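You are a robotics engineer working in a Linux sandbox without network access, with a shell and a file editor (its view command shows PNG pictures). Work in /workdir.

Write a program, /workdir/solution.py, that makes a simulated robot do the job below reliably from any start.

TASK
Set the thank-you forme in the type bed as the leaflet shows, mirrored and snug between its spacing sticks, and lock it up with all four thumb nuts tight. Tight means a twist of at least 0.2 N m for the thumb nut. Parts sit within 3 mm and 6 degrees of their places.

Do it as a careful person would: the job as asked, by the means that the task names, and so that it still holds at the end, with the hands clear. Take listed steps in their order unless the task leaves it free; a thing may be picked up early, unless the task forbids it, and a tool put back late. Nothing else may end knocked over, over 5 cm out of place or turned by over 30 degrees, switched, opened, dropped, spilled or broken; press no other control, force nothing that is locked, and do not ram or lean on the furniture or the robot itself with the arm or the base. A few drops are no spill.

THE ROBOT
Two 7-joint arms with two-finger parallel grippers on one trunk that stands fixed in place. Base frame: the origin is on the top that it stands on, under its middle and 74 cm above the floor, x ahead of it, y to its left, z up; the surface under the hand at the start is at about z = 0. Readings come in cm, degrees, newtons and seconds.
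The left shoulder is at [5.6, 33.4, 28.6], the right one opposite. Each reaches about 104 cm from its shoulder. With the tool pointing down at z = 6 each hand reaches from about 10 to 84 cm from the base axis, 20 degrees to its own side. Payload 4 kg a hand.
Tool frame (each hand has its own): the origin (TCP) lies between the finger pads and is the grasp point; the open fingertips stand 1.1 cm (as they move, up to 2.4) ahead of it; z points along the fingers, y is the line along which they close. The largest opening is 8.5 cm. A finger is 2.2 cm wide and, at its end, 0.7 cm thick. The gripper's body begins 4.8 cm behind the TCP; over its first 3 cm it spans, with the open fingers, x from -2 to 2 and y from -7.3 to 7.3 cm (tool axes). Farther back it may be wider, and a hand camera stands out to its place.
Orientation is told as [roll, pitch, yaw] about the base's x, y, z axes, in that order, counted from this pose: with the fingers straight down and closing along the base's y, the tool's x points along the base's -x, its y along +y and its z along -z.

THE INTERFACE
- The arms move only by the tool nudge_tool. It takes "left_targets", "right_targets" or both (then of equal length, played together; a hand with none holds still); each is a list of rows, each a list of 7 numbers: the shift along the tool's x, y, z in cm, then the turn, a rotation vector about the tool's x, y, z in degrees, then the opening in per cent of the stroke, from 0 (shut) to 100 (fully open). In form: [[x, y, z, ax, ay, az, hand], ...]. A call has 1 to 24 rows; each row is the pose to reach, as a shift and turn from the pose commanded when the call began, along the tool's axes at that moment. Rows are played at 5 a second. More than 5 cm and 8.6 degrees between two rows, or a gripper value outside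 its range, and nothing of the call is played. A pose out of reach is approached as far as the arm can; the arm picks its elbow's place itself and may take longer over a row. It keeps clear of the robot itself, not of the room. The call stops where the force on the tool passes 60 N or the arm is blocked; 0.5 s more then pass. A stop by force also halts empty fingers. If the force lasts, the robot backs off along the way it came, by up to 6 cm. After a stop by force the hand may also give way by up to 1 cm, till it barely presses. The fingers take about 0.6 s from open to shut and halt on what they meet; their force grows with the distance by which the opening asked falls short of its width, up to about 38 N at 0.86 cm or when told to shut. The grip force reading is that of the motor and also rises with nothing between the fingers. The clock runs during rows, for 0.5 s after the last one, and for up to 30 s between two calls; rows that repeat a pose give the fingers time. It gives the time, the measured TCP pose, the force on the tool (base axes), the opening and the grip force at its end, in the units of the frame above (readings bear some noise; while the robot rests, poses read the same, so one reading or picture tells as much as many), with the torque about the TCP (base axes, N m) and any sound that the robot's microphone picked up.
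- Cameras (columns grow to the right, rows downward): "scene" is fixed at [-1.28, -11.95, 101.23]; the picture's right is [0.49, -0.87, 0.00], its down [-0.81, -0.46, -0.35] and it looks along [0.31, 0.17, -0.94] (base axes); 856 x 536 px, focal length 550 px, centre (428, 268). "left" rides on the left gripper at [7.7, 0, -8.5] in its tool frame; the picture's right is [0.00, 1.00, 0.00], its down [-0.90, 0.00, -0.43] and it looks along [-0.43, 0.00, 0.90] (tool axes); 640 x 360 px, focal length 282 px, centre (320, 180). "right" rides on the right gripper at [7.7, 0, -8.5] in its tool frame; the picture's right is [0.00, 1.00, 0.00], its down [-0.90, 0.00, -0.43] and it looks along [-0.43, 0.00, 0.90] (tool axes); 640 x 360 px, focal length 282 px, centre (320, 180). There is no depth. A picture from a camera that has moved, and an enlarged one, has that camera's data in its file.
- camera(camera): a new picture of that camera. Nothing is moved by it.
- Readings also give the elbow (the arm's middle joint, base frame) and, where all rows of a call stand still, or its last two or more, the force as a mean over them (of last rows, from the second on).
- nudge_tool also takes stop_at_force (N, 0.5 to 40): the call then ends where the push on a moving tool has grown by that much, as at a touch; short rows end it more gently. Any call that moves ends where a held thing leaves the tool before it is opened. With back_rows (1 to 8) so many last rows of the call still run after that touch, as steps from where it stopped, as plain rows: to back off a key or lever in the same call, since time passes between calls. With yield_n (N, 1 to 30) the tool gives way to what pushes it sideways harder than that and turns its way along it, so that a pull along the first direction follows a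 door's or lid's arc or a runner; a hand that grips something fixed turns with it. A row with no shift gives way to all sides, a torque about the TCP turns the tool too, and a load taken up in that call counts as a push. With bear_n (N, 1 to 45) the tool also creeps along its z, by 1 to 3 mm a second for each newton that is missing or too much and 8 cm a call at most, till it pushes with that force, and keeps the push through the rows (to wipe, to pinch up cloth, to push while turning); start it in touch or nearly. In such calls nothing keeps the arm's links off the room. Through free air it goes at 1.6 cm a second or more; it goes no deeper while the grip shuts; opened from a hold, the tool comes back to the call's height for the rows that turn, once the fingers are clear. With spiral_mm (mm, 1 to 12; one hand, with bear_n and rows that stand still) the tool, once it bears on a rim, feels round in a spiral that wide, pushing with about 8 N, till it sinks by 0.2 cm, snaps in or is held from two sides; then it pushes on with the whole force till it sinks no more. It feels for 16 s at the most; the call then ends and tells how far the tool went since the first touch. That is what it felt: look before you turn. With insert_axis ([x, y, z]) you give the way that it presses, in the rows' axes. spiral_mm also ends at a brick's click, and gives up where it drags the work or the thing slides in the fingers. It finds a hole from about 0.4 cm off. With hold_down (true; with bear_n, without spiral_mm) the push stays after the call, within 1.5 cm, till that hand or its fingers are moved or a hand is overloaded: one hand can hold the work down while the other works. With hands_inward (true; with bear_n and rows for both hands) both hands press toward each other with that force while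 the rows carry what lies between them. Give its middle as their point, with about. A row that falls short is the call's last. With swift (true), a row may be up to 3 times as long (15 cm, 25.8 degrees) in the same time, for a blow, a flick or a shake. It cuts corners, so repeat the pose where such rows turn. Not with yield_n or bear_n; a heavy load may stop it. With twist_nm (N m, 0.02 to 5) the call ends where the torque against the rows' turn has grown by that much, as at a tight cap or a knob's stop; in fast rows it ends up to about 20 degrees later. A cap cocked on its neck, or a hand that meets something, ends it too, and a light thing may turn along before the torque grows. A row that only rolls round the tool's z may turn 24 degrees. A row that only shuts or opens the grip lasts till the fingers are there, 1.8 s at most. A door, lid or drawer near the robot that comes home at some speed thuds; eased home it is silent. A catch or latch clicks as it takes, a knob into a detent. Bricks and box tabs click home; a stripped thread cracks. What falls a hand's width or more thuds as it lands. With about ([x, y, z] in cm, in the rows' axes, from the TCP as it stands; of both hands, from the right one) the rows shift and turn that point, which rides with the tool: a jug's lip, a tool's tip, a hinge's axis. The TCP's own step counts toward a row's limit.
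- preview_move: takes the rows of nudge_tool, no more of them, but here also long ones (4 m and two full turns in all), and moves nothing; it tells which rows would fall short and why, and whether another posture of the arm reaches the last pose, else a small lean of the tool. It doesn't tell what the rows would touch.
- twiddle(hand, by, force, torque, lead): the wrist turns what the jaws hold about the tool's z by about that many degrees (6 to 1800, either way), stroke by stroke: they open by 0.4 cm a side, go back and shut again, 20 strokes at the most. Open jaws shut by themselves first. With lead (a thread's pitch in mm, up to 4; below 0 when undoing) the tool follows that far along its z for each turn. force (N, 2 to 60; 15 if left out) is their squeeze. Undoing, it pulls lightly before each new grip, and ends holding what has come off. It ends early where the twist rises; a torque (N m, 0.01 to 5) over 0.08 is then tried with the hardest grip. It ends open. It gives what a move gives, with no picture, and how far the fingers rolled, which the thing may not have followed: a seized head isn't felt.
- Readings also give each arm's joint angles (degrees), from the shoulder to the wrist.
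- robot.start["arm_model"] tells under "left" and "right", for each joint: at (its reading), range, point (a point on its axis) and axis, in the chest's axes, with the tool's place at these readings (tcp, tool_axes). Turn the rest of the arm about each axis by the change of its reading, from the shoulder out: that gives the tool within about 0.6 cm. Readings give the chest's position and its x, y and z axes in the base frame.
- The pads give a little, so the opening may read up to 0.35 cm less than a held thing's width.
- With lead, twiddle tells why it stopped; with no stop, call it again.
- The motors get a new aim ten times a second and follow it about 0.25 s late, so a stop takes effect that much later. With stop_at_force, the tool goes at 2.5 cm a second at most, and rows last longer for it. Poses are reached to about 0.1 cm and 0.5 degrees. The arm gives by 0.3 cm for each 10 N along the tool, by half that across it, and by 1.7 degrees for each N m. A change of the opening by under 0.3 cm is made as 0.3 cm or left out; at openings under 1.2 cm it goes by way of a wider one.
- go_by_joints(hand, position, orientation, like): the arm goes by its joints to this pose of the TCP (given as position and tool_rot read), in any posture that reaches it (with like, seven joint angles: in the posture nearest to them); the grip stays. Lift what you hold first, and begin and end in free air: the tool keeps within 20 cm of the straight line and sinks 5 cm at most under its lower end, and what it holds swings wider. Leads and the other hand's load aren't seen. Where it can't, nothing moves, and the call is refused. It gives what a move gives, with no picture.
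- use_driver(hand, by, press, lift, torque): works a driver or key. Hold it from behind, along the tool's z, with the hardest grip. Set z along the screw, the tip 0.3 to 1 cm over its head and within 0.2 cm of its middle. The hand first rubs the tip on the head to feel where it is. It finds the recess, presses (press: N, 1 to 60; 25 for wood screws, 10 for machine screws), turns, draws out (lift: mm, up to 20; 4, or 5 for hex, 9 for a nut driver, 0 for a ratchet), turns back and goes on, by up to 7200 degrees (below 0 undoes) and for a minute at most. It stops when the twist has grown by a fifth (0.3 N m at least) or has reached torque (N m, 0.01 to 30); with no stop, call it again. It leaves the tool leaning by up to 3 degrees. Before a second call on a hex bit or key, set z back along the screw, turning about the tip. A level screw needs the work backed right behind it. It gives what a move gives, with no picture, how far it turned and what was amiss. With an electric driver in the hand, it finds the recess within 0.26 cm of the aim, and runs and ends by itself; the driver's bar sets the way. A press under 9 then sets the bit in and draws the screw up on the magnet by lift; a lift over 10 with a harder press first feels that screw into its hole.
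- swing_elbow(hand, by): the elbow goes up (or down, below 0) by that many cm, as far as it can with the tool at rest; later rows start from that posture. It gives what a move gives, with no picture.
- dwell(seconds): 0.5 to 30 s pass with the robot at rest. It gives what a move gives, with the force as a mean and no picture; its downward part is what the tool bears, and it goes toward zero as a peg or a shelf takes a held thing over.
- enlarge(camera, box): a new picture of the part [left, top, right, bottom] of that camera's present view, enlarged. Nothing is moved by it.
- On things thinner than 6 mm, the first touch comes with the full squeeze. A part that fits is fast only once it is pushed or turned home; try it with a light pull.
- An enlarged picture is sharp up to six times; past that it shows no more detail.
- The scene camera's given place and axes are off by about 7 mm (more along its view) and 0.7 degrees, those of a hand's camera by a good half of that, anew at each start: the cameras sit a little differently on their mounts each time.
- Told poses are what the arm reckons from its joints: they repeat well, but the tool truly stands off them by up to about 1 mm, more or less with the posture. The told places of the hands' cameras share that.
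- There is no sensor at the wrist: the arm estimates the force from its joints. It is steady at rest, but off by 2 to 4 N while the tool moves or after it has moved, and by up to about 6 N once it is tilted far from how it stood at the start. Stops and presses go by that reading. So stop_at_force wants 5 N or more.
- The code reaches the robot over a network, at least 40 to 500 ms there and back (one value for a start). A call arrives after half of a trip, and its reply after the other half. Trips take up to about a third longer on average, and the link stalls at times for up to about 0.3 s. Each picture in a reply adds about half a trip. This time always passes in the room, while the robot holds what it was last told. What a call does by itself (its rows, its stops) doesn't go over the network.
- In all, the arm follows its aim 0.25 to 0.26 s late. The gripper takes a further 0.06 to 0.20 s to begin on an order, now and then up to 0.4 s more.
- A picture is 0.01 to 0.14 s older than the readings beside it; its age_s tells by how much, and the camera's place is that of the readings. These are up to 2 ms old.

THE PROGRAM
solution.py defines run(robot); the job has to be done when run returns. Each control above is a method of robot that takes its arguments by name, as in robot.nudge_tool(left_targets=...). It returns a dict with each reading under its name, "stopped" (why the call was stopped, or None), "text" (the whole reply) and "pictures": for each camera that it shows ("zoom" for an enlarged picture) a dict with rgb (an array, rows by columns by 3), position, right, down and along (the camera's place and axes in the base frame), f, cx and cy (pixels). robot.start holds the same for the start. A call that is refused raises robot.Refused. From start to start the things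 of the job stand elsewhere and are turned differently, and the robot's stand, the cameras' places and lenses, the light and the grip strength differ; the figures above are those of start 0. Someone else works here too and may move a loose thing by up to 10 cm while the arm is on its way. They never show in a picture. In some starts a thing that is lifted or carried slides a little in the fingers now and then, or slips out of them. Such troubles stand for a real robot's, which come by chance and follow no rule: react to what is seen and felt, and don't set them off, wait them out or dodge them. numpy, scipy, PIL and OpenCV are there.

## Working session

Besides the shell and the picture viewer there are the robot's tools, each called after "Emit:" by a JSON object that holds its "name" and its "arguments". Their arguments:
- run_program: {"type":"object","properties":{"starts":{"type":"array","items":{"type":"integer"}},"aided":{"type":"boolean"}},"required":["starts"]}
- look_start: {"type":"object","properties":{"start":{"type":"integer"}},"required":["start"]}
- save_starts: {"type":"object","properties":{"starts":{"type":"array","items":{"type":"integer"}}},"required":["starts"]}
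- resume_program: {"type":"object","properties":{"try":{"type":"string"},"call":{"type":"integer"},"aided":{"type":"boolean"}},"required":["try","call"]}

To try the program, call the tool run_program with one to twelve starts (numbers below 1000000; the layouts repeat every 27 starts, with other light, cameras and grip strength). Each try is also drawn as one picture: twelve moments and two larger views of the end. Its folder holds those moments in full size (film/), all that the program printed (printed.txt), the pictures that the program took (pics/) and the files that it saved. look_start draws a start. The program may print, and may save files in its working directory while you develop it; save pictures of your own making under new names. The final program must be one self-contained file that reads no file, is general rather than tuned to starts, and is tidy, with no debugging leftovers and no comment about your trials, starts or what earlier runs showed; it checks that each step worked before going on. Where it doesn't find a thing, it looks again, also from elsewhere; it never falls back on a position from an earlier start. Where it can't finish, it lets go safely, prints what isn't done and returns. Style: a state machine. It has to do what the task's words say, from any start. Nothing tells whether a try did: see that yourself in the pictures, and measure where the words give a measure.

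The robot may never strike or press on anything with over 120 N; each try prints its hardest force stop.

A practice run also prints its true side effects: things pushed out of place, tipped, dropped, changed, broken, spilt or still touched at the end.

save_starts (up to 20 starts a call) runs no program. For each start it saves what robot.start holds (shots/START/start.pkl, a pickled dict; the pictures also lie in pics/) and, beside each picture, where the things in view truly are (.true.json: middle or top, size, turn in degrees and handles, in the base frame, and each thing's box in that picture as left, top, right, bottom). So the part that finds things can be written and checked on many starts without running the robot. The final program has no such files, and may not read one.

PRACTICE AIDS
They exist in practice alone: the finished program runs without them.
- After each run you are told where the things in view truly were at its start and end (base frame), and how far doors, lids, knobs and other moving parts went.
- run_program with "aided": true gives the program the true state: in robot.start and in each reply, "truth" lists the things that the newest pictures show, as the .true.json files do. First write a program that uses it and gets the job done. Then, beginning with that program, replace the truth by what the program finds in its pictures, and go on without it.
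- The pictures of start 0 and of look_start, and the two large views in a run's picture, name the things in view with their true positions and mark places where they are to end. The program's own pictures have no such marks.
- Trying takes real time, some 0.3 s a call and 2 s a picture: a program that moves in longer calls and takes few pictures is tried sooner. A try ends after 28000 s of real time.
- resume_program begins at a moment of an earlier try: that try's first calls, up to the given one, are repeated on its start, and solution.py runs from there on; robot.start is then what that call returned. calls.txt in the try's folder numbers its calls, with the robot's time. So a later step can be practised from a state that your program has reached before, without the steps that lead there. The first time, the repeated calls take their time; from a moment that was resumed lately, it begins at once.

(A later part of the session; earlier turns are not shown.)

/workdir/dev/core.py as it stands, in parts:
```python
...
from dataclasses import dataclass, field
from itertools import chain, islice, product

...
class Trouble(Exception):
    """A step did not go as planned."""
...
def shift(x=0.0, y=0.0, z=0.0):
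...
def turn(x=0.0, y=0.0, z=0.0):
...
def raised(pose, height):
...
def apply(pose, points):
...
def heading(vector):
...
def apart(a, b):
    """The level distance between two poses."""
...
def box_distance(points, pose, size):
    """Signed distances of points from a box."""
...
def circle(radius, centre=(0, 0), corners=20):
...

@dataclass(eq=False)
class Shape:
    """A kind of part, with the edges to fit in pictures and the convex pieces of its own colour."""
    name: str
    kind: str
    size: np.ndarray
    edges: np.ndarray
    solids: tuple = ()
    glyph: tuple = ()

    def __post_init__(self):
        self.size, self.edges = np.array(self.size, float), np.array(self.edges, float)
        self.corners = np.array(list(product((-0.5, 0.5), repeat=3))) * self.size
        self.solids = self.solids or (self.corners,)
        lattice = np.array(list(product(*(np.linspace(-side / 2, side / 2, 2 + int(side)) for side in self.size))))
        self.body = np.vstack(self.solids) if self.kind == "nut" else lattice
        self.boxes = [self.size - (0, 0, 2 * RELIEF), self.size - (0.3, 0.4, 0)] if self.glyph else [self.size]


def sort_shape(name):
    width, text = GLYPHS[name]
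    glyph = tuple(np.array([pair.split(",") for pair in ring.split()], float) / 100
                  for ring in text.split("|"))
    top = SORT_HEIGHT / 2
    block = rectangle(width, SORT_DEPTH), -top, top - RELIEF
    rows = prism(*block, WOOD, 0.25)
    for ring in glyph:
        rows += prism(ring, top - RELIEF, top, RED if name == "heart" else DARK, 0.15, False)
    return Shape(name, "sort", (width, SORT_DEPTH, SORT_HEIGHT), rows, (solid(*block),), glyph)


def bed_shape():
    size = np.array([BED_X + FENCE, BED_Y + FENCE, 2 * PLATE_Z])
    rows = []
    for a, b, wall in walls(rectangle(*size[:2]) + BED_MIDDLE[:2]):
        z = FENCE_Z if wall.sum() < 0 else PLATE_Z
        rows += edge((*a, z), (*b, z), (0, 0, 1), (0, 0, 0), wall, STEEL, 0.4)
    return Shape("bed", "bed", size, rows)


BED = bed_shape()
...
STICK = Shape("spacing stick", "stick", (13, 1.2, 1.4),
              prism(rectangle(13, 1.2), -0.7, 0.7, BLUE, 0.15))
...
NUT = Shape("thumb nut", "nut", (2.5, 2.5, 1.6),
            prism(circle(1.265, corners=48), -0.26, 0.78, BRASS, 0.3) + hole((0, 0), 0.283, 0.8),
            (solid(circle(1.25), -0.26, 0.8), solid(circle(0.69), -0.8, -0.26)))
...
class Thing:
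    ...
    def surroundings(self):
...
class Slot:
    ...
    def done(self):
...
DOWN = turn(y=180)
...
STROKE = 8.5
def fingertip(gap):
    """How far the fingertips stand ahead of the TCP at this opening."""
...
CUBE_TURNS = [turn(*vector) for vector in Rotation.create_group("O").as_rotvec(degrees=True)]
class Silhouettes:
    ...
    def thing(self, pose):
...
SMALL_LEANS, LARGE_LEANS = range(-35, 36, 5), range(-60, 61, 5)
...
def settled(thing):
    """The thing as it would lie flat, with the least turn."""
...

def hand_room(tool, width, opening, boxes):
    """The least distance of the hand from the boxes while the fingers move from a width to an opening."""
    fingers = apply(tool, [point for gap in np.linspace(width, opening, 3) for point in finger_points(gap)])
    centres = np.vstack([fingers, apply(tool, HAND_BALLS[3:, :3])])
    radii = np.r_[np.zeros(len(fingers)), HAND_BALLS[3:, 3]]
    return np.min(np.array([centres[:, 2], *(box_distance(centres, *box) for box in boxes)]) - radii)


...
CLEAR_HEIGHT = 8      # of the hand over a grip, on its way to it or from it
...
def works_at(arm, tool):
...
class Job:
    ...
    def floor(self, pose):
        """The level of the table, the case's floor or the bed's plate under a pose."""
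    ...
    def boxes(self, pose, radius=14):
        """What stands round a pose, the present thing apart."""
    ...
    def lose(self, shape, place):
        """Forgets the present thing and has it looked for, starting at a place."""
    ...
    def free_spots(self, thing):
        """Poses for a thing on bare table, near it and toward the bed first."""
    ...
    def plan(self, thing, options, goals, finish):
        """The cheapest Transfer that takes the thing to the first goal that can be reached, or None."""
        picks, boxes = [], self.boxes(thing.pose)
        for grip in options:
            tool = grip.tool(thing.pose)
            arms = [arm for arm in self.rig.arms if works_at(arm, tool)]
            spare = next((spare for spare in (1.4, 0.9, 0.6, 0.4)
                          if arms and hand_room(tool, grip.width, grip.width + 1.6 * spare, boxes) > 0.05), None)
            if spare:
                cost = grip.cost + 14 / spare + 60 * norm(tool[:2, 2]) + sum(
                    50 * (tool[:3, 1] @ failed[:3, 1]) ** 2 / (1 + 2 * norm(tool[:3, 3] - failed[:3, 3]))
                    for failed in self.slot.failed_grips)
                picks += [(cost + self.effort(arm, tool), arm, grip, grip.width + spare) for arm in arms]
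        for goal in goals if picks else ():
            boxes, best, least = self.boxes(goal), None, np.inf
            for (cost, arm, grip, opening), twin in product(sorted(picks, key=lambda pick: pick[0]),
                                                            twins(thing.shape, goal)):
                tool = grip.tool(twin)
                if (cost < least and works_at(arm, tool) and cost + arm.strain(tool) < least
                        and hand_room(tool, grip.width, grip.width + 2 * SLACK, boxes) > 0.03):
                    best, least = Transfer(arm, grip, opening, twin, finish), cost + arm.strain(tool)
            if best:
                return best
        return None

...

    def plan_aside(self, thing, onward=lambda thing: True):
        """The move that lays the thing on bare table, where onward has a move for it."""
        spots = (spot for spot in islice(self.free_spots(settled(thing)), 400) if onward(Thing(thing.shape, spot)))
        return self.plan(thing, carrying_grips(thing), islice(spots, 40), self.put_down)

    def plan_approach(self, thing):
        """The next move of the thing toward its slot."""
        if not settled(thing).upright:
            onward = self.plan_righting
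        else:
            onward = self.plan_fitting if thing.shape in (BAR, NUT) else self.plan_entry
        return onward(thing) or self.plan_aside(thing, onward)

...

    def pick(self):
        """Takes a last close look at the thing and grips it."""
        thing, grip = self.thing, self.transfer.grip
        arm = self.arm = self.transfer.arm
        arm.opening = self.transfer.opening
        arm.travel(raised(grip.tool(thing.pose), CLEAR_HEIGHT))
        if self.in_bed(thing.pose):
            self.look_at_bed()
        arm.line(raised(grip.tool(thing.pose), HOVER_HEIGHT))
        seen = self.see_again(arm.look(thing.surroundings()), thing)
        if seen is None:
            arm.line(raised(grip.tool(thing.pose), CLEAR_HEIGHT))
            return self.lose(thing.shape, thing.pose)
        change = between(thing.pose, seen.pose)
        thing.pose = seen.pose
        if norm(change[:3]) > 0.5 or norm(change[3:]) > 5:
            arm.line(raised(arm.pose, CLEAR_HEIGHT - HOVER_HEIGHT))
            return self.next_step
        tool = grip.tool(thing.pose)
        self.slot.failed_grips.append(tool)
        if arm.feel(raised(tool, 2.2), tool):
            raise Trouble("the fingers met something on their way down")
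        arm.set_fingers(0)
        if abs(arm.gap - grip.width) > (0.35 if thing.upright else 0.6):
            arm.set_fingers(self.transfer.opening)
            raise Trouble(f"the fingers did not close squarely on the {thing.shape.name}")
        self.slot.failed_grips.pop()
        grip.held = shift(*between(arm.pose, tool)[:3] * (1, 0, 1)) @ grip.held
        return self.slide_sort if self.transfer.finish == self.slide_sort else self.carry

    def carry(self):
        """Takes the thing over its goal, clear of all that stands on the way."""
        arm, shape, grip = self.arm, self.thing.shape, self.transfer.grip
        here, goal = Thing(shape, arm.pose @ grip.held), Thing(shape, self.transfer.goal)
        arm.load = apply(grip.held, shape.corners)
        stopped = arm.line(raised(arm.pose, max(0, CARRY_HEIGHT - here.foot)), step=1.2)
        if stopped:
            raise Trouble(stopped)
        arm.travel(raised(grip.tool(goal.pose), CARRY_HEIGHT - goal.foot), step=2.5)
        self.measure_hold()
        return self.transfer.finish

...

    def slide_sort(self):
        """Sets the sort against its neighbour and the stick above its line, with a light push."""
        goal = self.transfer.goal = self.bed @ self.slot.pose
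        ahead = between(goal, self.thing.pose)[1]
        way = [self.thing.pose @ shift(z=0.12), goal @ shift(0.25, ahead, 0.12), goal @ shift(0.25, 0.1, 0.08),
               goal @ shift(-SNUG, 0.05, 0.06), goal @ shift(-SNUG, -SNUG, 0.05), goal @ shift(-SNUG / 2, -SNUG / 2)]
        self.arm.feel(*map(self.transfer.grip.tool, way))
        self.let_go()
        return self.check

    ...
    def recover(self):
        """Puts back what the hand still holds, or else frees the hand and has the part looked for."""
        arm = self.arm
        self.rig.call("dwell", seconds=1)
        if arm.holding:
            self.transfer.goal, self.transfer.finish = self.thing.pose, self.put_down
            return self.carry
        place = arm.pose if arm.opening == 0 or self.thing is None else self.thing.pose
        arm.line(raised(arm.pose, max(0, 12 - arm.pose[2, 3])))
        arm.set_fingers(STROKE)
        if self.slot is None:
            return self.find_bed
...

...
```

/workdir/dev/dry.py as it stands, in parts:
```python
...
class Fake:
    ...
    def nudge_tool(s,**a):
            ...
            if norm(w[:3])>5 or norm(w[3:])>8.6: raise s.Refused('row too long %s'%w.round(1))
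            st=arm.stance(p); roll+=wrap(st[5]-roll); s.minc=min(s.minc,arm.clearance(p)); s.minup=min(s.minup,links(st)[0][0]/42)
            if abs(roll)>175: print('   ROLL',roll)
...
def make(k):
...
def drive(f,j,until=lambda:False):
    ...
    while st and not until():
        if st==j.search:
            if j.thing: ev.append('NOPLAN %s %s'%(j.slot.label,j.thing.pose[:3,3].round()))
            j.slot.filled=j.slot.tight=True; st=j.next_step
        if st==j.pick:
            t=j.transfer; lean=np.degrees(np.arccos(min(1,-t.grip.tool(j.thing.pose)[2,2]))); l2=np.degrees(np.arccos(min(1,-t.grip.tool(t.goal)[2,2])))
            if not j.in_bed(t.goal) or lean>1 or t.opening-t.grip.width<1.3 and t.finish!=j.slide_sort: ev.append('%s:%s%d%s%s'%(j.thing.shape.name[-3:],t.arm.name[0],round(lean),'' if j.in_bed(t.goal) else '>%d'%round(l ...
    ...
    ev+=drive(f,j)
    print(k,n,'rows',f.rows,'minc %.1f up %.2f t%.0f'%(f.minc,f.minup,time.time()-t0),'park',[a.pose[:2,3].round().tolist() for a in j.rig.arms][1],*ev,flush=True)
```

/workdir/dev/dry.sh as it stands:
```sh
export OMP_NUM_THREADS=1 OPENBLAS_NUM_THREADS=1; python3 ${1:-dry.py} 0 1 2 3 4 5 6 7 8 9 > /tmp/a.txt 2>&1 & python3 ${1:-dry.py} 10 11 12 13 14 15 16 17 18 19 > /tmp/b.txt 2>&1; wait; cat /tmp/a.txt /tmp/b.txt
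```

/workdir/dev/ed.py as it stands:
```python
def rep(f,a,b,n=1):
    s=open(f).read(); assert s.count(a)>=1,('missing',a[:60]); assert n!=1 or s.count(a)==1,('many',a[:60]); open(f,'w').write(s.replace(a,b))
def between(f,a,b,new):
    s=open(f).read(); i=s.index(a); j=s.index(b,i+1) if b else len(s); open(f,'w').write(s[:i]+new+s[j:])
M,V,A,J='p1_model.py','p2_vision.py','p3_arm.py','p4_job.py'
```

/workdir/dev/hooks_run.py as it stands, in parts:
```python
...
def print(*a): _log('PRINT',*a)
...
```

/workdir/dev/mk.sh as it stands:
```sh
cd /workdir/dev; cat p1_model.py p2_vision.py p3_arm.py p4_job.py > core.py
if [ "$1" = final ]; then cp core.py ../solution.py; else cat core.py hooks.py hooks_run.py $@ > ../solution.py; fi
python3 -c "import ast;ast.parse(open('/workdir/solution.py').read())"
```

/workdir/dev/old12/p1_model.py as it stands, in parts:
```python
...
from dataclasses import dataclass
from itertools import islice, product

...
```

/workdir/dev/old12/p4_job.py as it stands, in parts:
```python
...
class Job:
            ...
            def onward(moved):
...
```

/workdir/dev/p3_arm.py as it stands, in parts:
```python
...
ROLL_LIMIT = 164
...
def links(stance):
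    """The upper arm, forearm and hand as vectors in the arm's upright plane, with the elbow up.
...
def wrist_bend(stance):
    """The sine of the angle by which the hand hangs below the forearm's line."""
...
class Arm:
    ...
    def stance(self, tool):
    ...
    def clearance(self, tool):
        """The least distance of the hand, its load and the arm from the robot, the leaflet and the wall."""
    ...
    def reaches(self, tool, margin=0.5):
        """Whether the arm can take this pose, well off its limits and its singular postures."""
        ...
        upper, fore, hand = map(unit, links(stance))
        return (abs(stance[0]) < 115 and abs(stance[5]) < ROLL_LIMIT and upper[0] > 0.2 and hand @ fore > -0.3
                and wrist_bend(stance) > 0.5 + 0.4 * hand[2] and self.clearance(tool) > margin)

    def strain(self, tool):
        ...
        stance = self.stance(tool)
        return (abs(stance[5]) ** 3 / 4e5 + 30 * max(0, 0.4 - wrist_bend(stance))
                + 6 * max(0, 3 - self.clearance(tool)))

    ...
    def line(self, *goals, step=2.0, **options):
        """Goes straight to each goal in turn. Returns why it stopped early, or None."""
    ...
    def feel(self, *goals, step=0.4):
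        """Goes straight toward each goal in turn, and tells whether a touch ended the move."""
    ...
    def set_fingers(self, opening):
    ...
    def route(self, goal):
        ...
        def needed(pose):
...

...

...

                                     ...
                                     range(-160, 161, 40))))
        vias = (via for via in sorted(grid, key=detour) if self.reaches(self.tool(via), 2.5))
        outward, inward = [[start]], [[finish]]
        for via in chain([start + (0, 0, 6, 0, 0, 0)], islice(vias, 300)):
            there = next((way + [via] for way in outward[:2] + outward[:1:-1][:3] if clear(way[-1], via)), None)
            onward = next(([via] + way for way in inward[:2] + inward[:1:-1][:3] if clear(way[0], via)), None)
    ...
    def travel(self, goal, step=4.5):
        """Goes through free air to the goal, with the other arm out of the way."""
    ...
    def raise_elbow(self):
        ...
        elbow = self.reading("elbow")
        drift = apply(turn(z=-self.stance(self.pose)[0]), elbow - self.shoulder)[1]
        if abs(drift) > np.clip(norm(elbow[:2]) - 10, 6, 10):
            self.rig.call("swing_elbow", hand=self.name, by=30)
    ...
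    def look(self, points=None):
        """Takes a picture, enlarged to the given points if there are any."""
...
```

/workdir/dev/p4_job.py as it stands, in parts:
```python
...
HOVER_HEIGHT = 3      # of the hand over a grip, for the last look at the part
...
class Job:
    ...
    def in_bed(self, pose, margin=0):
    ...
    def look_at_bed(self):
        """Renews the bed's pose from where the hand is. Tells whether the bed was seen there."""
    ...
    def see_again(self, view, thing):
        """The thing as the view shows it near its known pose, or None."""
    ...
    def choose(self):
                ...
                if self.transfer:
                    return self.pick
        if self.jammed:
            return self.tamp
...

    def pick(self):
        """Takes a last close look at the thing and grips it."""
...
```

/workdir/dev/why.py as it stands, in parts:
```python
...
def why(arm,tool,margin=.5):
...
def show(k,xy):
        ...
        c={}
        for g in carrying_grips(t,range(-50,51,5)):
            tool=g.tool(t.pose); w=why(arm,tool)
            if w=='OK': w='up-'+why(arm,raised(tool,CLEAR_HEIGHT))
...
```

```bash
cd /workdir/dev && cat > e.py <<'EOF'
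from ed import *
rep(A,"and upper[0] > 0.2 and","and upper[0] > 0.12 and")
rep(A,'''        return (abs(stance[5]) ** 3 / 4e5 + 30 * max(0, 0.4 - wrist_bend(stance))
                + 6 * max(0, 3 - self.clearance(tool)))''','''        return (abs(stance[5]) ** 3 / 4e5 + 30 * max(0, 0.4 - wrist_bend(stance))
                + 3 * max(0, 11 - links(stance)[0][0]) + 6 * max(0, 3.5 - self.clearance(tool)))''')
rep(A,"if self.reaches(self.tool(via), 2.5))","\n                if links(via)[0][0] > 8 and self.reaches(self.tool(via), 2.5))")
rep(A,"key=detour) \n","key=detour)\n")
rep(A,'''        drift = apply(turn(z=-self.stance(self.pose)[0]), elbow - self.shoulder)[1]
        if abs(drift) > np.clip(norm(elbow[:2]) - 10, 6, 10):''','''        inward = -self.side * apply(turn(z=-self.stance(self.pose)[0]), elbow - self.shoulder)[1]
        if not -10 < inward < np.clip(norm(elbow[:2]) - 10, 2, 10):''')
between(J,'@dataclass\nclass Grip','def hand_room','''@dataclass
class Grip:
    """A way to hold a part: its pose in the tool's frame, and its width between the pads.

    With a cant, the hand is tipped toward one finger as it takes the part."""
    cost: float
    held: np.ndarray
    width: float
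    cant: float

    def tool(self, pose):
        return pose @ inv(self.held)

    def taking(self, pose):
        tips = shift(z=fingertip(self.width))
        return self.tool(pose) @ tips @ turn(x=self.cant) @ inv(tips)


def grips(thing, tips, leans=None, cants=(0,)):
    """Ways to grip a thing from above, with the fingertips at these heights over its foot.

    Without leans the grip is square: upright, in the middle and across the thing's own y."""
    flat = settled(thing)
    shape, pose, foot = flat.shape, flat.pose, flat.foot
    height = 2 * (pose[2, 3] - foot)
    if shape is not NUT:
        jaws = [(12 * (axis != 1), heading(pose[:, axis]), shape.size[axis])
                for axis in (range(3) if leans else [1])
                if abs(pose[2, axis]) < 0.5 and shape.size[axis] < STROKE]
    elif abs(pose[2, 2]) < 0.5:
        jaws = [(0, heading(pose[:, 2]) + 90, shape.size[0])]
    else:
        jaws = [(0, heading(pose[:, 0]) + yaw, shape.size[0]) for yaw in range(0, 180, 30)]
    far = 2.5 if shape.size[0] > STROKE > height else 0.45
    found = []
    for (cost, yaw, width), side, tip, lean, offset, cant in product(
            jaws, (-90, 90), tips, leans or [0], (0, far, -far) if leans else [0], cants):
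        level = foot + max(tip, 0.2 + 1.1 * abs(np.sin(np.radians(lean))) + 0.4 * abs(cant), height - 3.5)
        tool = (shift(*pose[:2, 3], level) @ turn(z=yaw + side) @ shift(offset) @ turn(y=lean)
                @ DOWN @ shift(z=-fingertip(width)))
        found.append(Grip(cost + 12 * (offset != 0) + 15 * (tip != tips[0]) + 40 * abs(cant),
                          inv(tool) @ pose, width, 50 * cant / (width + 1.5)))
    return found


def carrying_grips(thing, leans=SMALL_LEANS, cants=(0,)):
    return grips(thing, (0.75, 1.35) if thing.shape.kind == "sort" else (0.3, 0.85), leans, cants)


''')
rep(J,'''            tool = grip.tool(thing.pose)
            arms =''','''            tool = grip.taking(thing.pose)
            arms =''')
between(J,'    def plan_aside','    def plan_approach','''    def plan_aside(self, thing, onward=lambda thing: True):
        """The move that lays the thing on bare table, where onward has a move for it."""
        def goals():
            spots = islice(self.free_spots(settled(thing)), 400)
            return islice((spot for spot in spots if onward(Thing(thing.shape, spot))), 40)

        return (self.plan(thing, carrying_grips(thing), goals(), self.put_down)
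                or self.plan(thing, carrying_grips(thing, LARGE_LEANS, (0, -1, 1)), goals(), self.put_down))

''')
s=open(J).read(); i=s.index('    def pick(self)'); k=s.index('    def carry(self)')
open(J,'w').write(s[:i]+s[i:k].replace('grip.tool(','grip.taking(')+s[k:])
rep('dry.py',"s.minc=min(s.minc,arm.clearance(p));","c=arm.clearance(p); s.at=s.rows if c<s.minc else s.at; s.minc=min(s.minc,c); s.upat=s.rows if links(st)[0][0]/42<s.minup else s.upat;")
rep('dry.py',"'minc %.1f up %.2f t%.0f'%(f.minc,f.minup,","'minc %.1f@%d up %.2f@%d t%.0f'%(f.minc,f.at,f.minup,f.upat,")
rep('dry.py',"-t.grip.tool(j.thing.pose)[2,2]","-t.grip.taking(j.thing.pose)[2,2]")
EOF
python3 e.py && sh mk.sh && time sh dry.sh | sed 's/survey \[[^]]*\] no camera ca/S/g'
```

```text
0 [6, 6] rows 3162 minc 0.2@2565 up 0.24@15 t23 park [16.0, -60.0] N:r5 art:r15
1 [6, 6] rows 2977 minc 0.8@2321 up 0.12@1104 t37 park [35.0, -33.0] S ick:r0(0.6) bar:r13>10 nut:r25>25 nut:r20>20
2 [6, 6] rows 3254 minc 0.7@2519 up 0.12@197 t30 park [35.0, -33.0] bar:r21>20 nut:r20>20
3 [6, 6] rows 3174 minc 0.7@2050 up 0.12@208 t31 park [35.0, -28.0] ick:r5 bar:l25>25 nut:l30>30 nut:l10>10 nut:l15>15
4 [6, 6] rows 3413 minc 0.6@1032 up 0.12@1326 t21 park [16.0, -60.0] N:r10 art:l5 art:l25 bar:r20>20 nut:r35>35
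5 [6, 6] rows 3148 minc 1.6@1192 up 0.12@233 t29 park [35.0, -33.0] bar:l10>10 nut:r5>5
6 [6, 6] rows 3132 minc 0.0@2504 up 0.12@2275 t35 park [33.0, -43.0] bar:r0>0 nut:r10>10
7 [6, 6] rows 3048 minc 0.2@2413 up 0.11@2 t30 park [35.0, -33.0] ick:r5 H:l15 ick:r10 Y:l5 art:l5 ick:r10 nut:r5>5
8 [6, 6] rows 3218 minc 1.5@1359 up 0.12@1339 t24 park [16.0, -60.0] art:r5 NOPLAN foot lock bar [  0. -15.   1.] nut:r20>20
9 [6, 6] rows 2723 minc 0.6@2239 up 0.16@4 t17 park [33.0, -43.0] H:l15 art:l5 Y:l5 ick:l5
10 [6, 6] rows 2906 minc -2.1@2218 up 0.12@1124 t24 park [35.0, -28.0] ick:r5 H:l5 ick:r5 art:l5 art:l5 ick:l10 bar:r10>10 nut:l20>20
11 [6, 6] rows 2430 minc 1.8@2343 up 0.13@152 t31 park [29.0, 29.0] S art:l10 Y:l5 TROUBLE push_stick spacing stick 3 no hand reaches there
12 [6, 6] rows 3213 minc -5.0@2270 up 0.12@192 t26 park [33.0, -23.0] S ick:r5 bar:r30>30 bar:r10>10 nut:l15>15
13 [6, 6] rows 3103 minc 0.7@2068 up 0.12@1521 t20 park [16.0, -60.0] art:r5 art:r10 ick:r30 nut:r25>25
14 [6, 6] rows 2785 minc 0.9@2576 up 0.12@214 t19 park [35.0, -33.0] ick:l30
15 [6, 6] rows 2931 minc -0.8@2426 up 0.12@205 t23 park [33.0, -23.0] S ick:r15 bar:l15>15 nut:r15>15
16 [6, 6] rows 2917 minc 0.7@2664 up 0.12@1659 t22 park [16.0, -60.0] N:l5
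17 [6, 6] rows 3337 minc 1.0@3003 up 0.12@418 t27 park [16.0, -60.0] N:r10 ick:r15 nut:l5>5 nut:r35>35
18 [6, 6] rows 3055 minc 1.6@1677 up 0.20@8 t23 park [16.0, -60.0] T:r5 nut:l10>10
19 [6, 6] rows 3092 minc -1.5@2458 up 0.12@979 t23 park [16.0, -60.0] T:r5 N:r5 K:r5 art:r15 bar:r0>0
real	4m38.905s
user	8m33.371s
sys	0m0.175s
```

```bash
cd /workdir/dev && cat > e.py <<'EOF'
from ed import *
between(A,"        vias = (via for via","            there = next(",'''        vias = (via for via in [start + (0, 0, 6, 0, 0, 0)] + sorted(grid, key=detour)
                if links(via)[0][0] > 8 and self.reaches(self.tool(via), needed(self.tool(via)) + 1))
        outward, inward = [[start]], [[finish]]
        for via in islice(vias, 300):
''')
rep(M,"chain, islice","islice")
rep('why.py',"carrying_grips(t,range(-50,51,5))","carrying_grips(t,LARGE_LEANS,(0,1,-1))")
rep('why.py',"g.tool(t.pose); w=","g.taking(t.pose); w=")
EOF
python3 e.py && sh mk.sh && python3 -c "
from why import *
show(8,(0,-15))
f,j=make(8); t=min(j.things,key=lambda t:norm(t.pose[:2,3]-(0,-15))); a=j.rig.arms[1]
for g in carrying_grips(t,LARGE_LEANS,(0,1,-1)):
    tool=g.taking(t.pose); w=tool[:3,3]-31*tool[:3,2]
    if a.clearance(tool)>-.5 and norm(w-a.shoulder)>25: print(tool[:3,3].round(1),w.round(1),a.stance(tool).round(2),round(a.clearance(tool),1),why(a,tool),why(a,raised(tool,8)))
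"; python3 -c "
import json
for c in ('scene','left','right'):
  import glob
  for f in glob.glob('/workdir/shots/8/pics/*%s*.true.json'%c):
    d=json.load(open(f)); d=d if isinstance(d,list) else d.get('things',d)
    print(c,[(u['name'],u.get('centre'),u.get('yaw')) for u in d if 'bar' in u['name']])
"
```

```text
8 lock bar [  0.  -15.4] -61.0
   left {'bearing': (26, 60), 'bend': (17, 46), 'bracket': (9, 26), 'armmast-2': (9, 26), 'mast': (5, 20), 'armmast-4': (8, 21), 'armmast-7': (5, 15), 'armmast-5': (8, 17), 'armmast-8': (0, 13), 'armmast-6': (0, 13), 'armmast-3': (8, 17), 'rest': (5, 21), 'colR': (0, 50), 'fold': (41, 60), 'far': (46, 60), 'armmast-1': (21, 26)}
   right {'mast': (10, 60), 'bearing': (13, 60), 'near': (0, 60), 'roll': (10, 60)}
[  0.4 -16.7   2.9] [-11.8  -3.3  28.1] [ 1.2089e+02  3.4630e+01  2.9300e+00 -5.7000e-01 -1.1000e-01 -6.1500e+00] 0.6 bearing bearing
[  0.5 -16.8   2.9] [-10.6  -5.4  29.5] [ 1.2104e+02  3.2220e+01  2.9400e+00 -5.0000e-01 -1.2000e-01 -7.3200e+00] 1.3 bearing bearing
[ -0.7 -14.8   2.9] [-10.6  -5.4  30.8] [ 1.2104e+02  3.2180e+01  2.9400e+00 -4.2000e-01 -1.2000e-01 -8.0000e+00] -0.4 bearing bearing
[  0.5 -17.    2.9] [-9.4 -7.6 30.8] [ 1.2121e+02  2.9680e+01  2.9400e+00 -4.2000e-01 -1.2000e-01 -8.7900e+00] 1.8 bearing bearing
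[ -0.6 -14.9   2.9] [-9.3 -7.7 31.8] [ 1.2122e+02  2.9540e+01  2.9200e+00 -3.4000e-01 -1.2000e-01 -9.6900e+00] 0.2 bearing bearing
[  0.9 -17.    2.5] [-4.3 -7.7 31.7] [ 1.1209e+02  2.7320e+01  2.5400e+00 -3.4000e-01 -4.0000e-02  3.5600e+00] -0.0 mast mast
[  0.6 -17.1   2.9] [-8.1 -9.9 31.8] [ 1.2142e+02  2.7040e+01  2.9200e+00 -3.4000e-01 -1.2000e-01 -1.0710e+01] 2.4 bearing bearing
[ -0.3 -14.9   2.5] [-4.2 -7.9 32.4] [ 1.1203e+02  2.7070e+01  2.5000e+00 -2.6000e-01 -3.0000e-02  4.2400e+00] -0.1 mast mast
[ -0.5 -15.1   2.9] [ -8.  -10.1  32.6] [ 1.2145e+02  2.6810e+01  2.8800e+00 -2.6000e-01 -1.2000e-01 -1.2000e+01] 0.8 bearing bearing
[  0.4 -16.7   2.9] [-11.8  -3.3  28.1] [ 1.2089e+02  3.4630e+01  2.9300e+00 -5.7000e-01 -1.1000e-01 -6.1500e+00] 0.6 bearing bearing
[  0.5 -16.8   2.9] [-10.6  -5.4  29.5] [ 1.2104e+02  3.2220e+01  2.9400e+00 -5.0000e-01 -1.2000e-01 -7.3200e+00] 1.3 bearing bearing
[ -0.7 -14.8   2.9] [-10.6  -5.4  30.8] [ 1.2104e+02  3.2180e+01  2.9400e+00 -4.2000e-01 -1.2000e-01 -8.0000e+00] -0.4 bearing bearing
[  0.5 -17.    2.9] [-9.4 -7.6 30.8] [ 1.2121e+02  2.9680e+01  2.9400e+00 -4.2000e-01 -1.2000e-01 -8.7900e+00] 1.8 bearing bearing
[ -0.6 -14.9   2.9] [-9.3 -7.7 31.8] [ 1.2122e+02  2.9540e+01  2.9200e+00 -3.4000e-01 -1.2000e-01 -9.6900e+00] 0.2 bearing bearing
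[  0.9 -17.    2.8] [-4.3 -7.7 31.9] [ 1.1209e+02  2.7320e+01  2.8100e+00 -3.4000e-01 -4.0000e-02  3.6200e+00] -0.0 mast mast
[  0.6 -17.1   2.9] [-8.1 -9.9 31.8] [ 1.2142e+02  2.7040e+01  2.9200e+00 -3.4000e-01 -1.2000e-01 -1.0710e+01] 2.4 bearing bearing
[ -0.3 -14.9   2.9] [-4.2 -7.9 32.8] [ 1.1203e+02  2.7070e+01  2.8700e+00 -2.6000e-01 -3.0000e-02  4.3000e+00] -0.1 mast mast
[ -0.5 -15.1   2.9] [ -8.  -10.1  32.6] [ 1.2145e+02  2.6810e+01  2.8800e+00 -2.6000e-01 -1.2000e-01 -1.2000e+01] 0.8 bearing bearing
[ -1.1 -12.9   2.8] [ 1.3 -8.6 33.4] [ 1.0094e+02  2.4890e+01  2.7600e+00 -1.2000e-01  1.0000e-01 -1.5123e+02] -0.2 near mast
[  0.1 -14.9   2.8] [ 1.1 -8.3 33.1] [ 1.0118e+02  2.5210e+01  2.8300e+00 -2.0000e-01  7.0000e-02 -1.5558e+02] -0.4 near mast
[ -1.4 -12.9   2.4] [-4.  -8.2 33. ] [ 1.1195e+02  2.6750e+01  2.4500e+00 -1.7000e-01 -2.0000e-02 -1.7499e+02] 0.2 roll roll
[ -1.6 -13.    2.8] [ -7.8 -10.4  33.1] [ 1.2147e+02  2.6520e+01  2.8300e+00 -1.8000e-01 -1.3000e-01  1.6626e+02] 3.8 bearing bearing
[ -0.3 -14.9   2.5] [-4.2 -7.9 32.4] [ 1.1203e+02  2.7070e+01  2.5000e+00 -2.6000e-01 -3.0000e-02 -1.7576e+02] 0.1 roll roll
[ -0.5 -15.1   2.9] [ -8.  -10.1  32.6] [ 1.2145e+02  2.6810e+01  2.8800e+00 -2.6000e-01 -1.2000e-01  1.6800e+02] 3.9 bearing bearing
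[ -1.7 -12.9   2.9] [-9.2 -7.9 32.6] [ 1.2124e+02  2.9310e+01  2.8800e+00 -2.6000e-01 -1.2000e-01  1.6915e+02] 3.1 bearing bearing
[ -0.6 -14.9   2.9] [-9.3 -7.7 31.8] [ 1.2122e+02  2.9540e+01  2.9200e+00 -3.4000e-01 -1.2000e-01  1.7031e+02] 3.0 bearing bearing
[ -1.8 -12.7   2.9] [-10.5  -5.6  31.8] [ 1.2105e+02  3.2040e+01  2.9200e+00 -3.4000e-01 -1.2000e-01  1.7116e+02] 2.5 bearing bearing
[  0.9 -17.    2.5] [-4.3 -7.7 31.7] [ 1.1209e+02  2.7320e+01  2.5400e+00 -3.4000e-01 -4.0000e-02 -1.7644e+02] -0.0 roll roll
[  0.6 -17.1   2.9] [-8.1 -9.9 31.8] [ 1.2142e+02  2.7040e+01  2.9200e+00 -3.4000e-01 -1.2000e-01  1.6929e+02] 3.6 bearing bearing
[ -0.7 -14.8   2.9] [-10.6  -5.4  30.8] [ 1.2104e+02  3.2180e+01  2.9400e+00 -4.2000e-01 -1.2000e-01  1.7200e+02] 2.8 bearing bearing
[ -1.9 -12.6   2.9] [-11.8  -3.2  30.8] [ 1.2089e+02  3.4680e+01  2.9400e+00 -4.2000e-01 -1.2000e-01  1.7269e+02] 1.9 bearing bearing
[  0.5 -17.    2.9] [-9.4 -7.6 30.8] [ 1.2121e+02  2.9680e+01  2.9400e+00 -4.2000e-01 -1.2000e-01  1.7121e+02] 3.0 bearing bearing
[ -0.7 -14.6   2.9] [-11.8  -3.2  29.5] [ 1.2089e+02  3.4720e+01  2.9400e+00 -5.0000e-01 -1.2000e-01  1.7332e+02] 3.0 bearing bearing
[ -1.7 -12.3   2.6] [-9.2  1.3 29.4] [ 1.1397e+02  3.7490e+01  2.5600e+00 -5.0000e-01 -4.0000e-02 -1.7733e+02] -0.4 roll roll
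[ -2.  -12.4   2.9] [-13.   -1.   29.5] [ 1.2076e+02  3.7220e+01  2.9400e+00 -5.0000e-01 -1.2000e-01  1.7390e+02] 1.2 bearing bearing
[  0.5 -16.8   2.9] [-10.6  -5.4  29.5] [ 1.2104e+02  3.2220e+01  2.9400e+00 -5.0000e-01 -1.2000e-01  1.7268e+02] 2.8 bearing bearing
[ -0.6 -14.4   2.5] [-9.2  1.2 27.9] [ 1.1396e+02  3.7430e+01  2.5400e+00 -5.7000e-01 -5.0000e-02 -1.7766e+02] -0.4 roll roll
[ -0.8 -14.5   2.9] [-13.   -1.1  28.1] [ 1.2077e+02  3.7130e+01  2.9300e+00 -5.7000e-01 -1.2000e-01  1.7441e+02] 2.3 bearing bearing
[ -1.8 -12.2   2.5] [-10.4   3.4  27.9] [ 1.1428e+02  3.9920e+01  2.5400e+00 -5.7000e-01 -5.0000e-02 -1.7762e+02] -0.5 roll roll
[ -2.  -12.3   2.9] [-14.2   1.1  28.1] [ 1.2065e+02  3.9630e+01  2.9300e+00 -5.7000e-01 -1.2000e-01  1.7493e+02] 0.5 bearing bearing
[  0.4 -16.7   2.9] [-11.8  -3.3  28.1] [ 1.2089e+02  3.4630e+01  2.9300e+00 -5.7000e-01 -1.1000e-01  1.7385e+02] 3.0 bearing bearing
[ -0.7 -14.2   2.5] [-10.3   3.2  26.3] [ 1.1425e+02  3.9710e+01  2.5100e+00 -6.4000e-01 -5.0000e-02 -1.7792e+02] -0.5 roll roll
[ -0.9 -14.4   2.9] [-14.1   0.9  26.4] [ 1.2066e+02  3.9400e+01  2.8900e+00 -6.4000e-01 -1.2000e-01  1.7534e+02] 1.0 bearing bearing
[ -2.1 -12.2   2.9] [-15.3   3.1  26.4] [ 1.2056e+02  4.1900e+01  2.8900e+00 -6.4000e-01 -1.2000e-01  1.7581e+02] -0.4 bearing bearing
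[  0.6 -16.4   2.5] [-9.1  1.  26.3] [ 1.1394e+02  3.7220e+01  2.5100e+00 -6.4000e-01 -6.0000e-02 -1.7800e+02] -0.4 roll roll
[  0.3 -16.6   2.9] [-12.9  -1.3  26.4] [ 1.2078e+02  3.6900e+01  2.8900e+00 -6.4000e-01 -1.1000e-01  1.7484e+02] 2.8 bearing bearing
[ -1.  -14.3   2.8] [-15.1   2.7  24.6] [ 1.2058e+02  4.1510e+01  2.8400e+00 -7.0000e-01 -1.1000e-01  1.7616e+02] -0.3 bearing bearing
[  0.3 -16.4   2.8] [-13.9   0.5  24.6] [ 1.2068e+02  3.9010e+01  2.8400e+00 -7.0000e-01 -1.1000e-01  1.7570e+02] 1.5 bearing bearing
[  0.2 -16.3   2.8] [-14.8   2.2  22.5] [ 1.2060e+02  4.0940e+01  2.7700e+00 -7.6000e-01 -1.1000e-01  1.7646e+02] 0.2 bearing bearing
[ -1.1 -12.9   2.9] [ 1.3 -8.6 33.5] [ 1.0094e+02  2.4890e+01  2.9100e+00 -1.2000e-01  1.0000e-01 -1.5139e+02] -0.2 near mast
[  0.1 -14.9   2.9] [ 1.1 -8.3 33.1] [ 1.0118e+02  2.5210e+01  2.8900e+00 -2.0000e-01  7.0000e-02 -1.5561e+02] -0.4 near mast
[ -1.4 -12.9   2.9] [-4.  -8.2 33.4] [ 1.1195e+02  2.6750e+01  2.9100e+00 -1.7000e-01 -2.0000e-02 -1.7492e+02] 0.2 roll roll
[ -1.6 -13.    2.9] [ -7.8 -10.4  33.1] [ 1.2147e+02  2.6520e+01  2.8900e+00 -1.8000e-01 -1.3000e-01  1.6632e+02] 3.8 bearing bearing
[ -0.3 -14.9   2.9] [-4.2 -7.9 32.8] [ 1.1203e+02  2.7070e+01  2.8700e+00 -2.6000e-01 -3.0000e-02 -1.7570e+02] 0.1 roll roll
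[ -0.5 -15.1   2.9] [ -8.  -10.1  32.6] [ 1.2145e+02  2.6810e+01  2.8800e+00 -2.6000e-01 -1.2000e-01  1.6800e+02] 3.9 bearing bearing
[ -1.7 -12.9   2.9] [-9.2 -7.9 32.6] [ 1.2124e+02  2.9310e+01  2.8800e+00 -2.6000e-01 -1.2000e-01  1.6915e+02] 3.1 bearing bearing
[ -0.6 -14.9   2.9] [-9.3 -7.7 31.8] [ 1.2122e+02  2.9540e+01  2.9200e+00 -3.4000e-01 -1.2000e-01  1.7031e+02] 3.0 bearing bearing
[ -1.8 -12.7   2.9] [-10.5  -5.6  31.8] [ 1.2105e+02  3.2040e+01  2.9200e+00 -3.4000e-01 -1.2000e-01  1.7116e+02] 2.5 bearing bearing
[  0.9 -17.    2.8] [-4.3 -7.7 31.9] [ 1.1209e+02  2.7320e+01  2.8100e+00 -3.4000e-01 -4.0000e-02 -1.7638e+02] -0.0 roll roll
[  0.6 -17.1   2.9] [-8.1 -9.9 31.8] [ 1.2142e+02  2.7040e+01  2.9200e+00 -3.4000e-01 -1.2000e-01  1.6929e+02] 3.6 bearing bearing
[ -0.7 -14.8   2.9] [-10.6  -5.4  30.8] [ 1.2104e+02  3.2180e+01  2.9400e+00 -4.2000e-01 -1.2000e-01  1.7200e+02] 2.8 bearing bearing
[ -1.9 -12.6   2.9] [-11.8  -3.2  30.8] [ 1.2089e+02  3.4680e+01  2.9400e+00 -4.2000e-01 -1.2000e-01  1.7269e+02] 1.9 bearing bearing
[  0.5 -17.    2.9] [-9.4 -7.6 30.8] [ 1.2121e+02  2.9680e+01  2.9400e+00 -4.2000e-01 -1.2000e-01  1.7121e+02] 3.0 bearing bearing
[ -0.7 -14.6   2.9] [-11.8  -3.2  29.5] [ 1.2089e+02  3.4720e+01  2.9400e+00 -5.0000e-01 -1.2000e-01  1.7332e+02] 3.0 bearing bearing
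[ -1.7 -12.3   2.7] [-9.2  1.3 29.5] [ 1.1397e+02  3.7490e+01  2.6600e+00 -5.0000e-01 -4.0000e-02 -1.7733e+02] -0.4 roll roll
[ -2.  -12.4   2.9] [-13.   -1.   29.5] [ 1.2076e+02  3.7220e+01  2.9400e+00 -5.0000e-01 -1.2000e-01  1.7390e+02] 1.2 bearing bearing
[  0.5 -16.8   2.9] [-10.6  -5.4  29.5] [ 1.2104e+02  3.2220e+01  2.9400e+00 -5.0000e-01 -1.2000e-01  1.7268e+02] 2.8 bearing bearing
[ -0.6 -14.4   2.6] [-9.2  1.2 28. ] [ 1.1396e+02  3.7430e+01  2.5600e+00 -5.7000e-01 -5.0000e-02 -1.7766e+02] -0.4 roll roll
[ -0.8 -14.5   2.9] [-13.   -1.1  28.1] [ 1.2077e+02  3.7130e+01  2.9300e+00 -5.7000e-01 -1.2000e-01  1.7441e+02] 2.3 bearing bearing
[ -1.8 -12.2   2.6] [-10.4   3.4  28. ] [ 1.1428e+02  3.9920e+01  2.5600e+00 -5.7000e-01 -5.0000e-02 -1.7762e+02] -0.5 roll roll
[ -2.  -12.3   2.9] [-14.2   1.1  28.1] [ 1.2065e+02  3.9630e+01  2.9300e+00 -5.7000e-01 -1.2000e-01  1.7493e+02] 0.5 bearing bearing
[  0.4 -16.7   2.9] [-11.8  -3.3  28.1] [ 1.2089e+02  3.4630e+01  2.9300e+00 -5.7000e-01 -1.1000e-01  1.7385e+02] 3.0 bearing bearing
[ -0.7 -14.2   2.5] [-10.3   3.2  26.3] [ 1.1425e+02  3.9710e+01  2.5100e+00 -6.4000e-01 -5.0000e-02 -1.7792e+02] -0.5 roll roll
[ -0.9 -14.4   2.9] [-14.1   0.9  26.4] [ 1.2066e+02  3.9400e+01  2.8900e+00 -6.4000e-01 -1.2000e-01  1.7534e+02] 1.0 bearing bearing
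[ -2.1 -12.2   2.9] [-15.3   3.1  26.4] [ 1.2056e+02  4.1900e+01  2.8900e+00 -6.4000e-01 -1.2000e-01  1.7581e+02] -0.4 bearing bearing
[  0.6 -16.4   2.5] [-9.1  1.  26.3] [ 1.1394e+02  3.7220e+01  2.5100e+00 -6.4000e-01 -6.0000e-02 -1.7800e+02] -0.4 roll roll
[  0.3 -16.6   2.9] [-12.9  -1.3  26.4] [ 1.2078e+02  3.6900e+01  2.8900e+00 -6.4000e-01 -1.1000e-01  1.7484e+02] 2.8 bearing bearing
[ -1.  -14.3   2.8] [-15.1   2.7  24.6] [ 1.2058e+02  4.1510e+01  2.8400e+00 -7.0000e-01 -1.1000e-01  1.7616e+02] -0.3 bearing bearing
[  0.3 -16.4   2.8] [-13.9   0.5  24.6] [ 1.2068e+02  3.9010e+01  2.8400e+00 -7.0000e-01 -1.1000e-01  1.7570e+02] 1.5 bearing bearing
[  0.2 -16.3   2.8] [-14.8   2.2  22.5] [ 1.2060e+02  4.0940e+01  2.7700e+00 -7.6000e-01 -1.1000e-01  1.7646e+02] 0.2 bearing bearing
scene [('lock bar', [37.9, -18.8, 0.7], -131.0), ('lock bar', [0.0, -15.4, 0.7], 119.0)]
left [('lock bar', [37.9, -18.8, 0.7], -131.0), ('lock bar', [0.0, -15.4, 0.7], 119.0)]
right [('lock bar', [37.9, -18.8, 0.7], -131.0), ('lock bar', [0.0, -15.4, 0.7], 119.0)]
```

```bash
cd /workdir/dev && cat > e.py <<'EOF'
from ed import *
rep(M,"from itertools import islice","from itertools import chain, islice")
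rep(J,'''    def plan_approach(self, thing):''','''    def plan_drag(self, thing):
        """The move that draws the thing along under the fingertips, to where it can be gripped."""
        def suits(goal):
            way = [apply(pose, thing.shape.body) for pose in np.linspace(thing.pose, goal, 10)[1:]]
            return (all(box_distance(np.add(way, (0, 0, 0.3)), pose, size).min() > rounding
                        for pose, size, rounding in obstacles)
                    and self.plan(Thing(thing.shape, goal), carrying_grips(thing), [goal], None))

        obstacles = self.rig.obstacles + [(*box, 0) for box in self.boxes(thing.pose, 20)]
        top = shift(*thing.pose[:2, 3], 2 * thing.pose[2, 3] - thing.foot)
        tools = [top @ shift(z=1.1 * abs(np.sin(np.radians(lean)))) @ turn(z=yaw) @ turn(y=lean) @ DOWN
                 @ shift(z=-fingertip(0)) for yaw, lean in product(range(0, 360, 15), SMALL_LEANS)]
        goals = (shift(*step) @ thing.pose for length in (4, 9, 13) for step in circle(length, corners=12))
        return self.plan(thing, [Grip(0, inv(tool) @ thing.pose, 0, 0) for tool in tools],
                         filter(suits, goals), self.drag)

    def plan_approach(self, thing):''')
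rep(J,"return onward(thing) or self.plan_aside(thing, onward)","return onward(thing) or self.plan_aside(thing, onward) or self.plan_drag(thing)")
rep(J,'''        tool = grip.taking(thing.pose)
        self.slot.failed''','''        if self.transfer.finish == self.drag:
            return self.drag
        tool = grip.taking(thing.pose)
        self.slot.failed''')
rep(J,'''    def slide_sort(self):''','''    def drag(self):
        """Draws the thing toward its goal under the shut fingertips, and has it looked for there."""
        start, end = (raised(self.transfer.grip.tool(pose), -0.25) for pose in (self.thing.pose, self.transfer.goal))
        self.arm.set_fingers(0)
        self.arm.line(raised(start, 1))
        self.arm.line(start, start, end, raised(end, 3), step=1)
        self.arm.set_fingers(STROKE)
        self.arm.line(raised(end, CLEAR_HEIGHT))
        return self.lose(self.thing.shape, self.transfer.goal)

    def slide_sort(self):''')
rep(J,'''            self.transfer.goal, self.transfer.finish = self.thing.pose, self.put_down
''','''            goals = (goal for goal in chain([self.thing.pose], self.free_spots(self.thing))
                     if works_at(arm, self.transfer.grip.tool(goal)))
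            self.transfer.goal, self.transfer.finish = next(goals, self.thing.pose), self.put_down
''')
rep('dry.py',"        if st==j.search:\n","        if st==j.search and j.thing and j.transfer and j.transfer.finish==j.drag:\n            ev.append('DRAG%s'%j.transfer.goal[:2,3].round()); j.things.append(Thing(j.thing.shape,j.transfer.goal)); j.transfer=None; st=j.next_step\n        if st==j.search:\n")
EOF
python3 e.py && sh mk.sh && python3 dry.py 8 2
cat > mc2.py <<'EOF'
# moved parts: each slot's part is shifted by 3..10 cm to a collision-free place
from dry import *
def free(j,t,pose,m):
    j.thing=t; pts=apply(pose,t.shape.body)+(0,0,.3)
    return all(box_distance(pts[pts[:,2]>pts[:,2].min()+.3],*b).min()>m for b in j.boxes(pose)) and all(box_distance(pts,*b[:2]).min()>b[2]+1 for b in j.rig.obstacles)
for k in map(int,sys.argv[1:]):
    if k in (11,) or k%2: continue
    t0=time.time(); f,j=make(k); rng=np.random.default_rng(k); done=set(); ch=j.choose
    def choose():
        if j.slot not in done:
            done.add(j.slot); goal=j.bed@j.slot.pose
            c=sorted((t for t in j.things if t.shape is j.slot.shape),key=lambda t:apart(t.pose,goal))
            for _ in range(100 if c else 0):
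                t=c[0]; a=rng.uniform(0,6.3); r=rng.uniform(3,10); p=shift(r*np.cos(a),r*np.sin(a))@t.pose
                if j.floor(p)==j.floor(t.pose) and free(j,t,p,0.2): t.pose=p; break
            j.thing=None
        return ch()
    j.choose=choose
    print(k,*drive(f,j),'t%.0f'%(time.time()-t0),flush=True)
EOF
sh dry.sh mc2.py
```

```text
8 [6, 6] rows 2689 minc 1.1@2648 up 0.16@8 t29 park [16.0, -60.0] art:r5 bar:l30>30 DRAG[  2. -19.] bar:r20>20 TROUBLE pick foot lock bar there is no clear way for the arm
2 [6, 6] rows 3252 minc 0.7@2518 up 0.17@2 t29 park [35.0, -33.0] bar:r21>20 nut:r20>20
0 H:l0(0.6) A:l0(0.9) N:r5 art:r5 art:r15 nut:l10>10 t31
2 K:l35(0.4) ick:r5 Y:l0(0.9) bar:l9>5 nut:l5>5 t35
4 T:r10 H:r10 K:r0(0.9) art:r0(0.6) art:r0(0.6) bar:l15>15 t29
6 A:l5(0.9) N:l0(0.9) art:l10 nut:l10>10 nut:r15>15 t32
8 N:r5 K:r5 ick:r10 ick:r30 bar:r25>25 DRAG[ -0. -17.] bar:r20>20 TROUBLE pick foot lock bar there is no clear way for the arm t29
10 ick:r10 art:l10 ick:l20 bar:r15>15 nut:r10>10 t25
12 N:l10(0.4) ick:r5 art:l0(0.6) bar:l0>0 bar:l5>5 t31
14 A:l5 ick:r0(0.9) art:l5(0.6) ick:r5 bar:l15>15 nut:l20>20 nut:l15>15 t33
16 O:l0(0.6) bar:l5>5(0.9) t33
18 ick:l0(0.9) H:l0(0.9) A:l0(0.6) nut:r20>20 t33
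```

```bash
cd /workdir/dev && cat > e.py <<'EOF'
from ed import *
rep(A,'''        return (abs(stance[0]) < 115 and abs(stance[5]) < ROLL_LIMIT and upper[0] > 0.12 and hand @ fore > -0.3
                and wrist_bend''','''        return (-97 < self.side * stance[0] < 115 and abs(stance[5]) < ROLL_LIMIT
                and upper[0] > 0.12 and hand @ fore > -0.3
                and wrist_bend''')
rep(J,"for length in (4, 9, 13) for","for length in (9, 4, 13) for")
between(J,"    def pick(self):","    def carry(self)",'''    def approach(self):
        """Brings the hand over the thing and takes a last close look at it."""
        thing, grip = self.thing, self.transfer.grip
        arm = self.arm = self.transfer.arm
        arm.opening = self.transfer.opening
        tool = grip.taking(thing.pose)
        self.slot.failed_grips.append(tool)
        arm.travel(raised(tool, CLEAR_HEIGHT))
        self.slot.failed_grips.pop()
        if self.in_bed(thing.pose):
            self.look_at_bed()
        arm.line(raised(tool, HOVER_HEIGHT))
        seen = self.see_again(arm.look(thing.surroundings()), thing)
        if seen:
            change, thing.pose = between(thing.pose, seen.pose), seen.pose
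            if norm(change[:3]) < 0.5 and norm(change[3:]) < 5:
                return self.drag if self.transfer.finish == self.drag else self.pick
        arm.line(raised(tool, CLEAR_HEIGHT))
        return self.next_step if seen else self.lose(thing.shape, thing.pose)

    def pick(self):
        """Grips the thing."""
        arm, thing, grip = self.arm, self.thing, self.transfer.grip
        tool = grip.taking(thing.pose)
        self.slot.failed_grips.append(tool)
        if arm.feel(raised(tool, 2.2), tool):
            raise Trouble("the fingers met something on their way down")
        arm.set_fingers(0)
        if abs(arm.gap - grip.width) > (0.35 if thing.upright and not grip.cant else 0.6):
            arm.set_fingers(self.transfer.opening)
            raise Trouble(f"the fingers did not close squarely on the {thing.shape.name}")
        self.slot.failed_grips.pop()
        grip.held = shift(*between(arm.pose, tool)[:3] * (1, 0, 1)) @ grip.held
        return self.slide_sort if self.transfer.finish == self.slide_sort else self.carry

''')
rep(J,"                return self.pick\n","                return self.approach\n",2)
rep('dry.py',"st==j.pick","st==j.approach")
EOF
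python3 e.py && sh mk.sh && grep -n "self.pick\|self.approach" p4_job.py; python3 dry.py 8 2
cat > mc3.py <<'EOF'
# tumbled parts: each slot's part lies in a random orientation somewhere on its way
from dry import *
def free(j,t,pose,m):
    j.thing=t; pts=apply(pose,t.shape.body)+(0,0,.3)
    return all(box_distance(pts,*b).min()>m for b in j.boxes(pose)) and all(box_distance(pts,*b[:2]).min()>b[2]+1 for b in j.rig.obstacles)
for k in map(int,sys.argv[1:]):
    if k in (11,) or k%2==0: continue
    t0=time.time(); f,j=make(k); rng=np.random.default_rng(k); done={}; ch=j.choose; worst=[0]
    def choose():
        if j.slot not in done:
            done[j.slot]=''; goal=j.bed@j.slot.pose
            c=sorted((t for t in j.things if t.shape is j.slot.shape),key=lambda t:apart(t.pose,goal))
            for _ in range(100 if c else 0):
                t=c[0]; u=min(1,rng.uniform(0,1.3)); xy=t.pose[:2,3]*(1-u)+goal[:2,3]*u+rng.normal(size=2)*2
                R=CUBE_TURNS[rng.integers(24)] if t.shape.kind=='sort' else turn(x=90*rng.integers(1,3)) if t.shape is NUT else turn(x=90*(t.shape is STICK))
                p=shift(*xy)@turn(z=rng.uniform(0,360))@R; p=raised(p,j.floor(p)-Thing(t.shape,p).foot)
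                if free(j,t,p,0.1): t.pose=p; done[j.slot]='%s z%s %s'%(xy.round(),p[2,:3].round(),'bed%s'%(inv(j.bed)@p)[:2,3].round() if j.in_bed(p) else ''); j.hid=c[1:]; break
            j.thing=None
        T=j.things; j.things=[t for t in T if t not in getattr(j,'hid',[])]; t1=time.time()
        r=ch(); worst[0]=max(worst[0],time.time()-t1)
        if r==j.search and j.thing: print('   NOPLAN',k,j.slot.label,done[j.slot],j.slot.tries)
        j.things+=[t for t in getattr(j,'hid',[]) if t in T]
        return r
    j.choose=choose
    ev=drive(f,j)
    print(k,[s.tries for s in j.slots],[e for e in ev if e[:4] in('TROU','DRAG')],'t%.0f worst %.0f'%(time.time()-t0,worst[0]),flush=True)
EOF
timeout 570 sh dry.sh mc3.py
```

```text
581:                    return self.approach
591:                return self.approach
631:                return self.drag if self.transfer.finish == self.drag else self.pick
8 [6, 6] rows 3428 minc 0.6@2672 up 0.16@8 t24 park [16.0, -60.0] art:r5 bar:l30>30 DRAG[  9. -15.] bar:l15>15 nut:l5>5
2 [6, 6] rows 3252 minc 0.7@2518 up 0.17@2 t30 park [35.0, -33.0] bar:r21>20 nut:r20>20
Still running in the background as job /tmp/bash_jobs.1000/456e396d72fd (pid 3922).
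```

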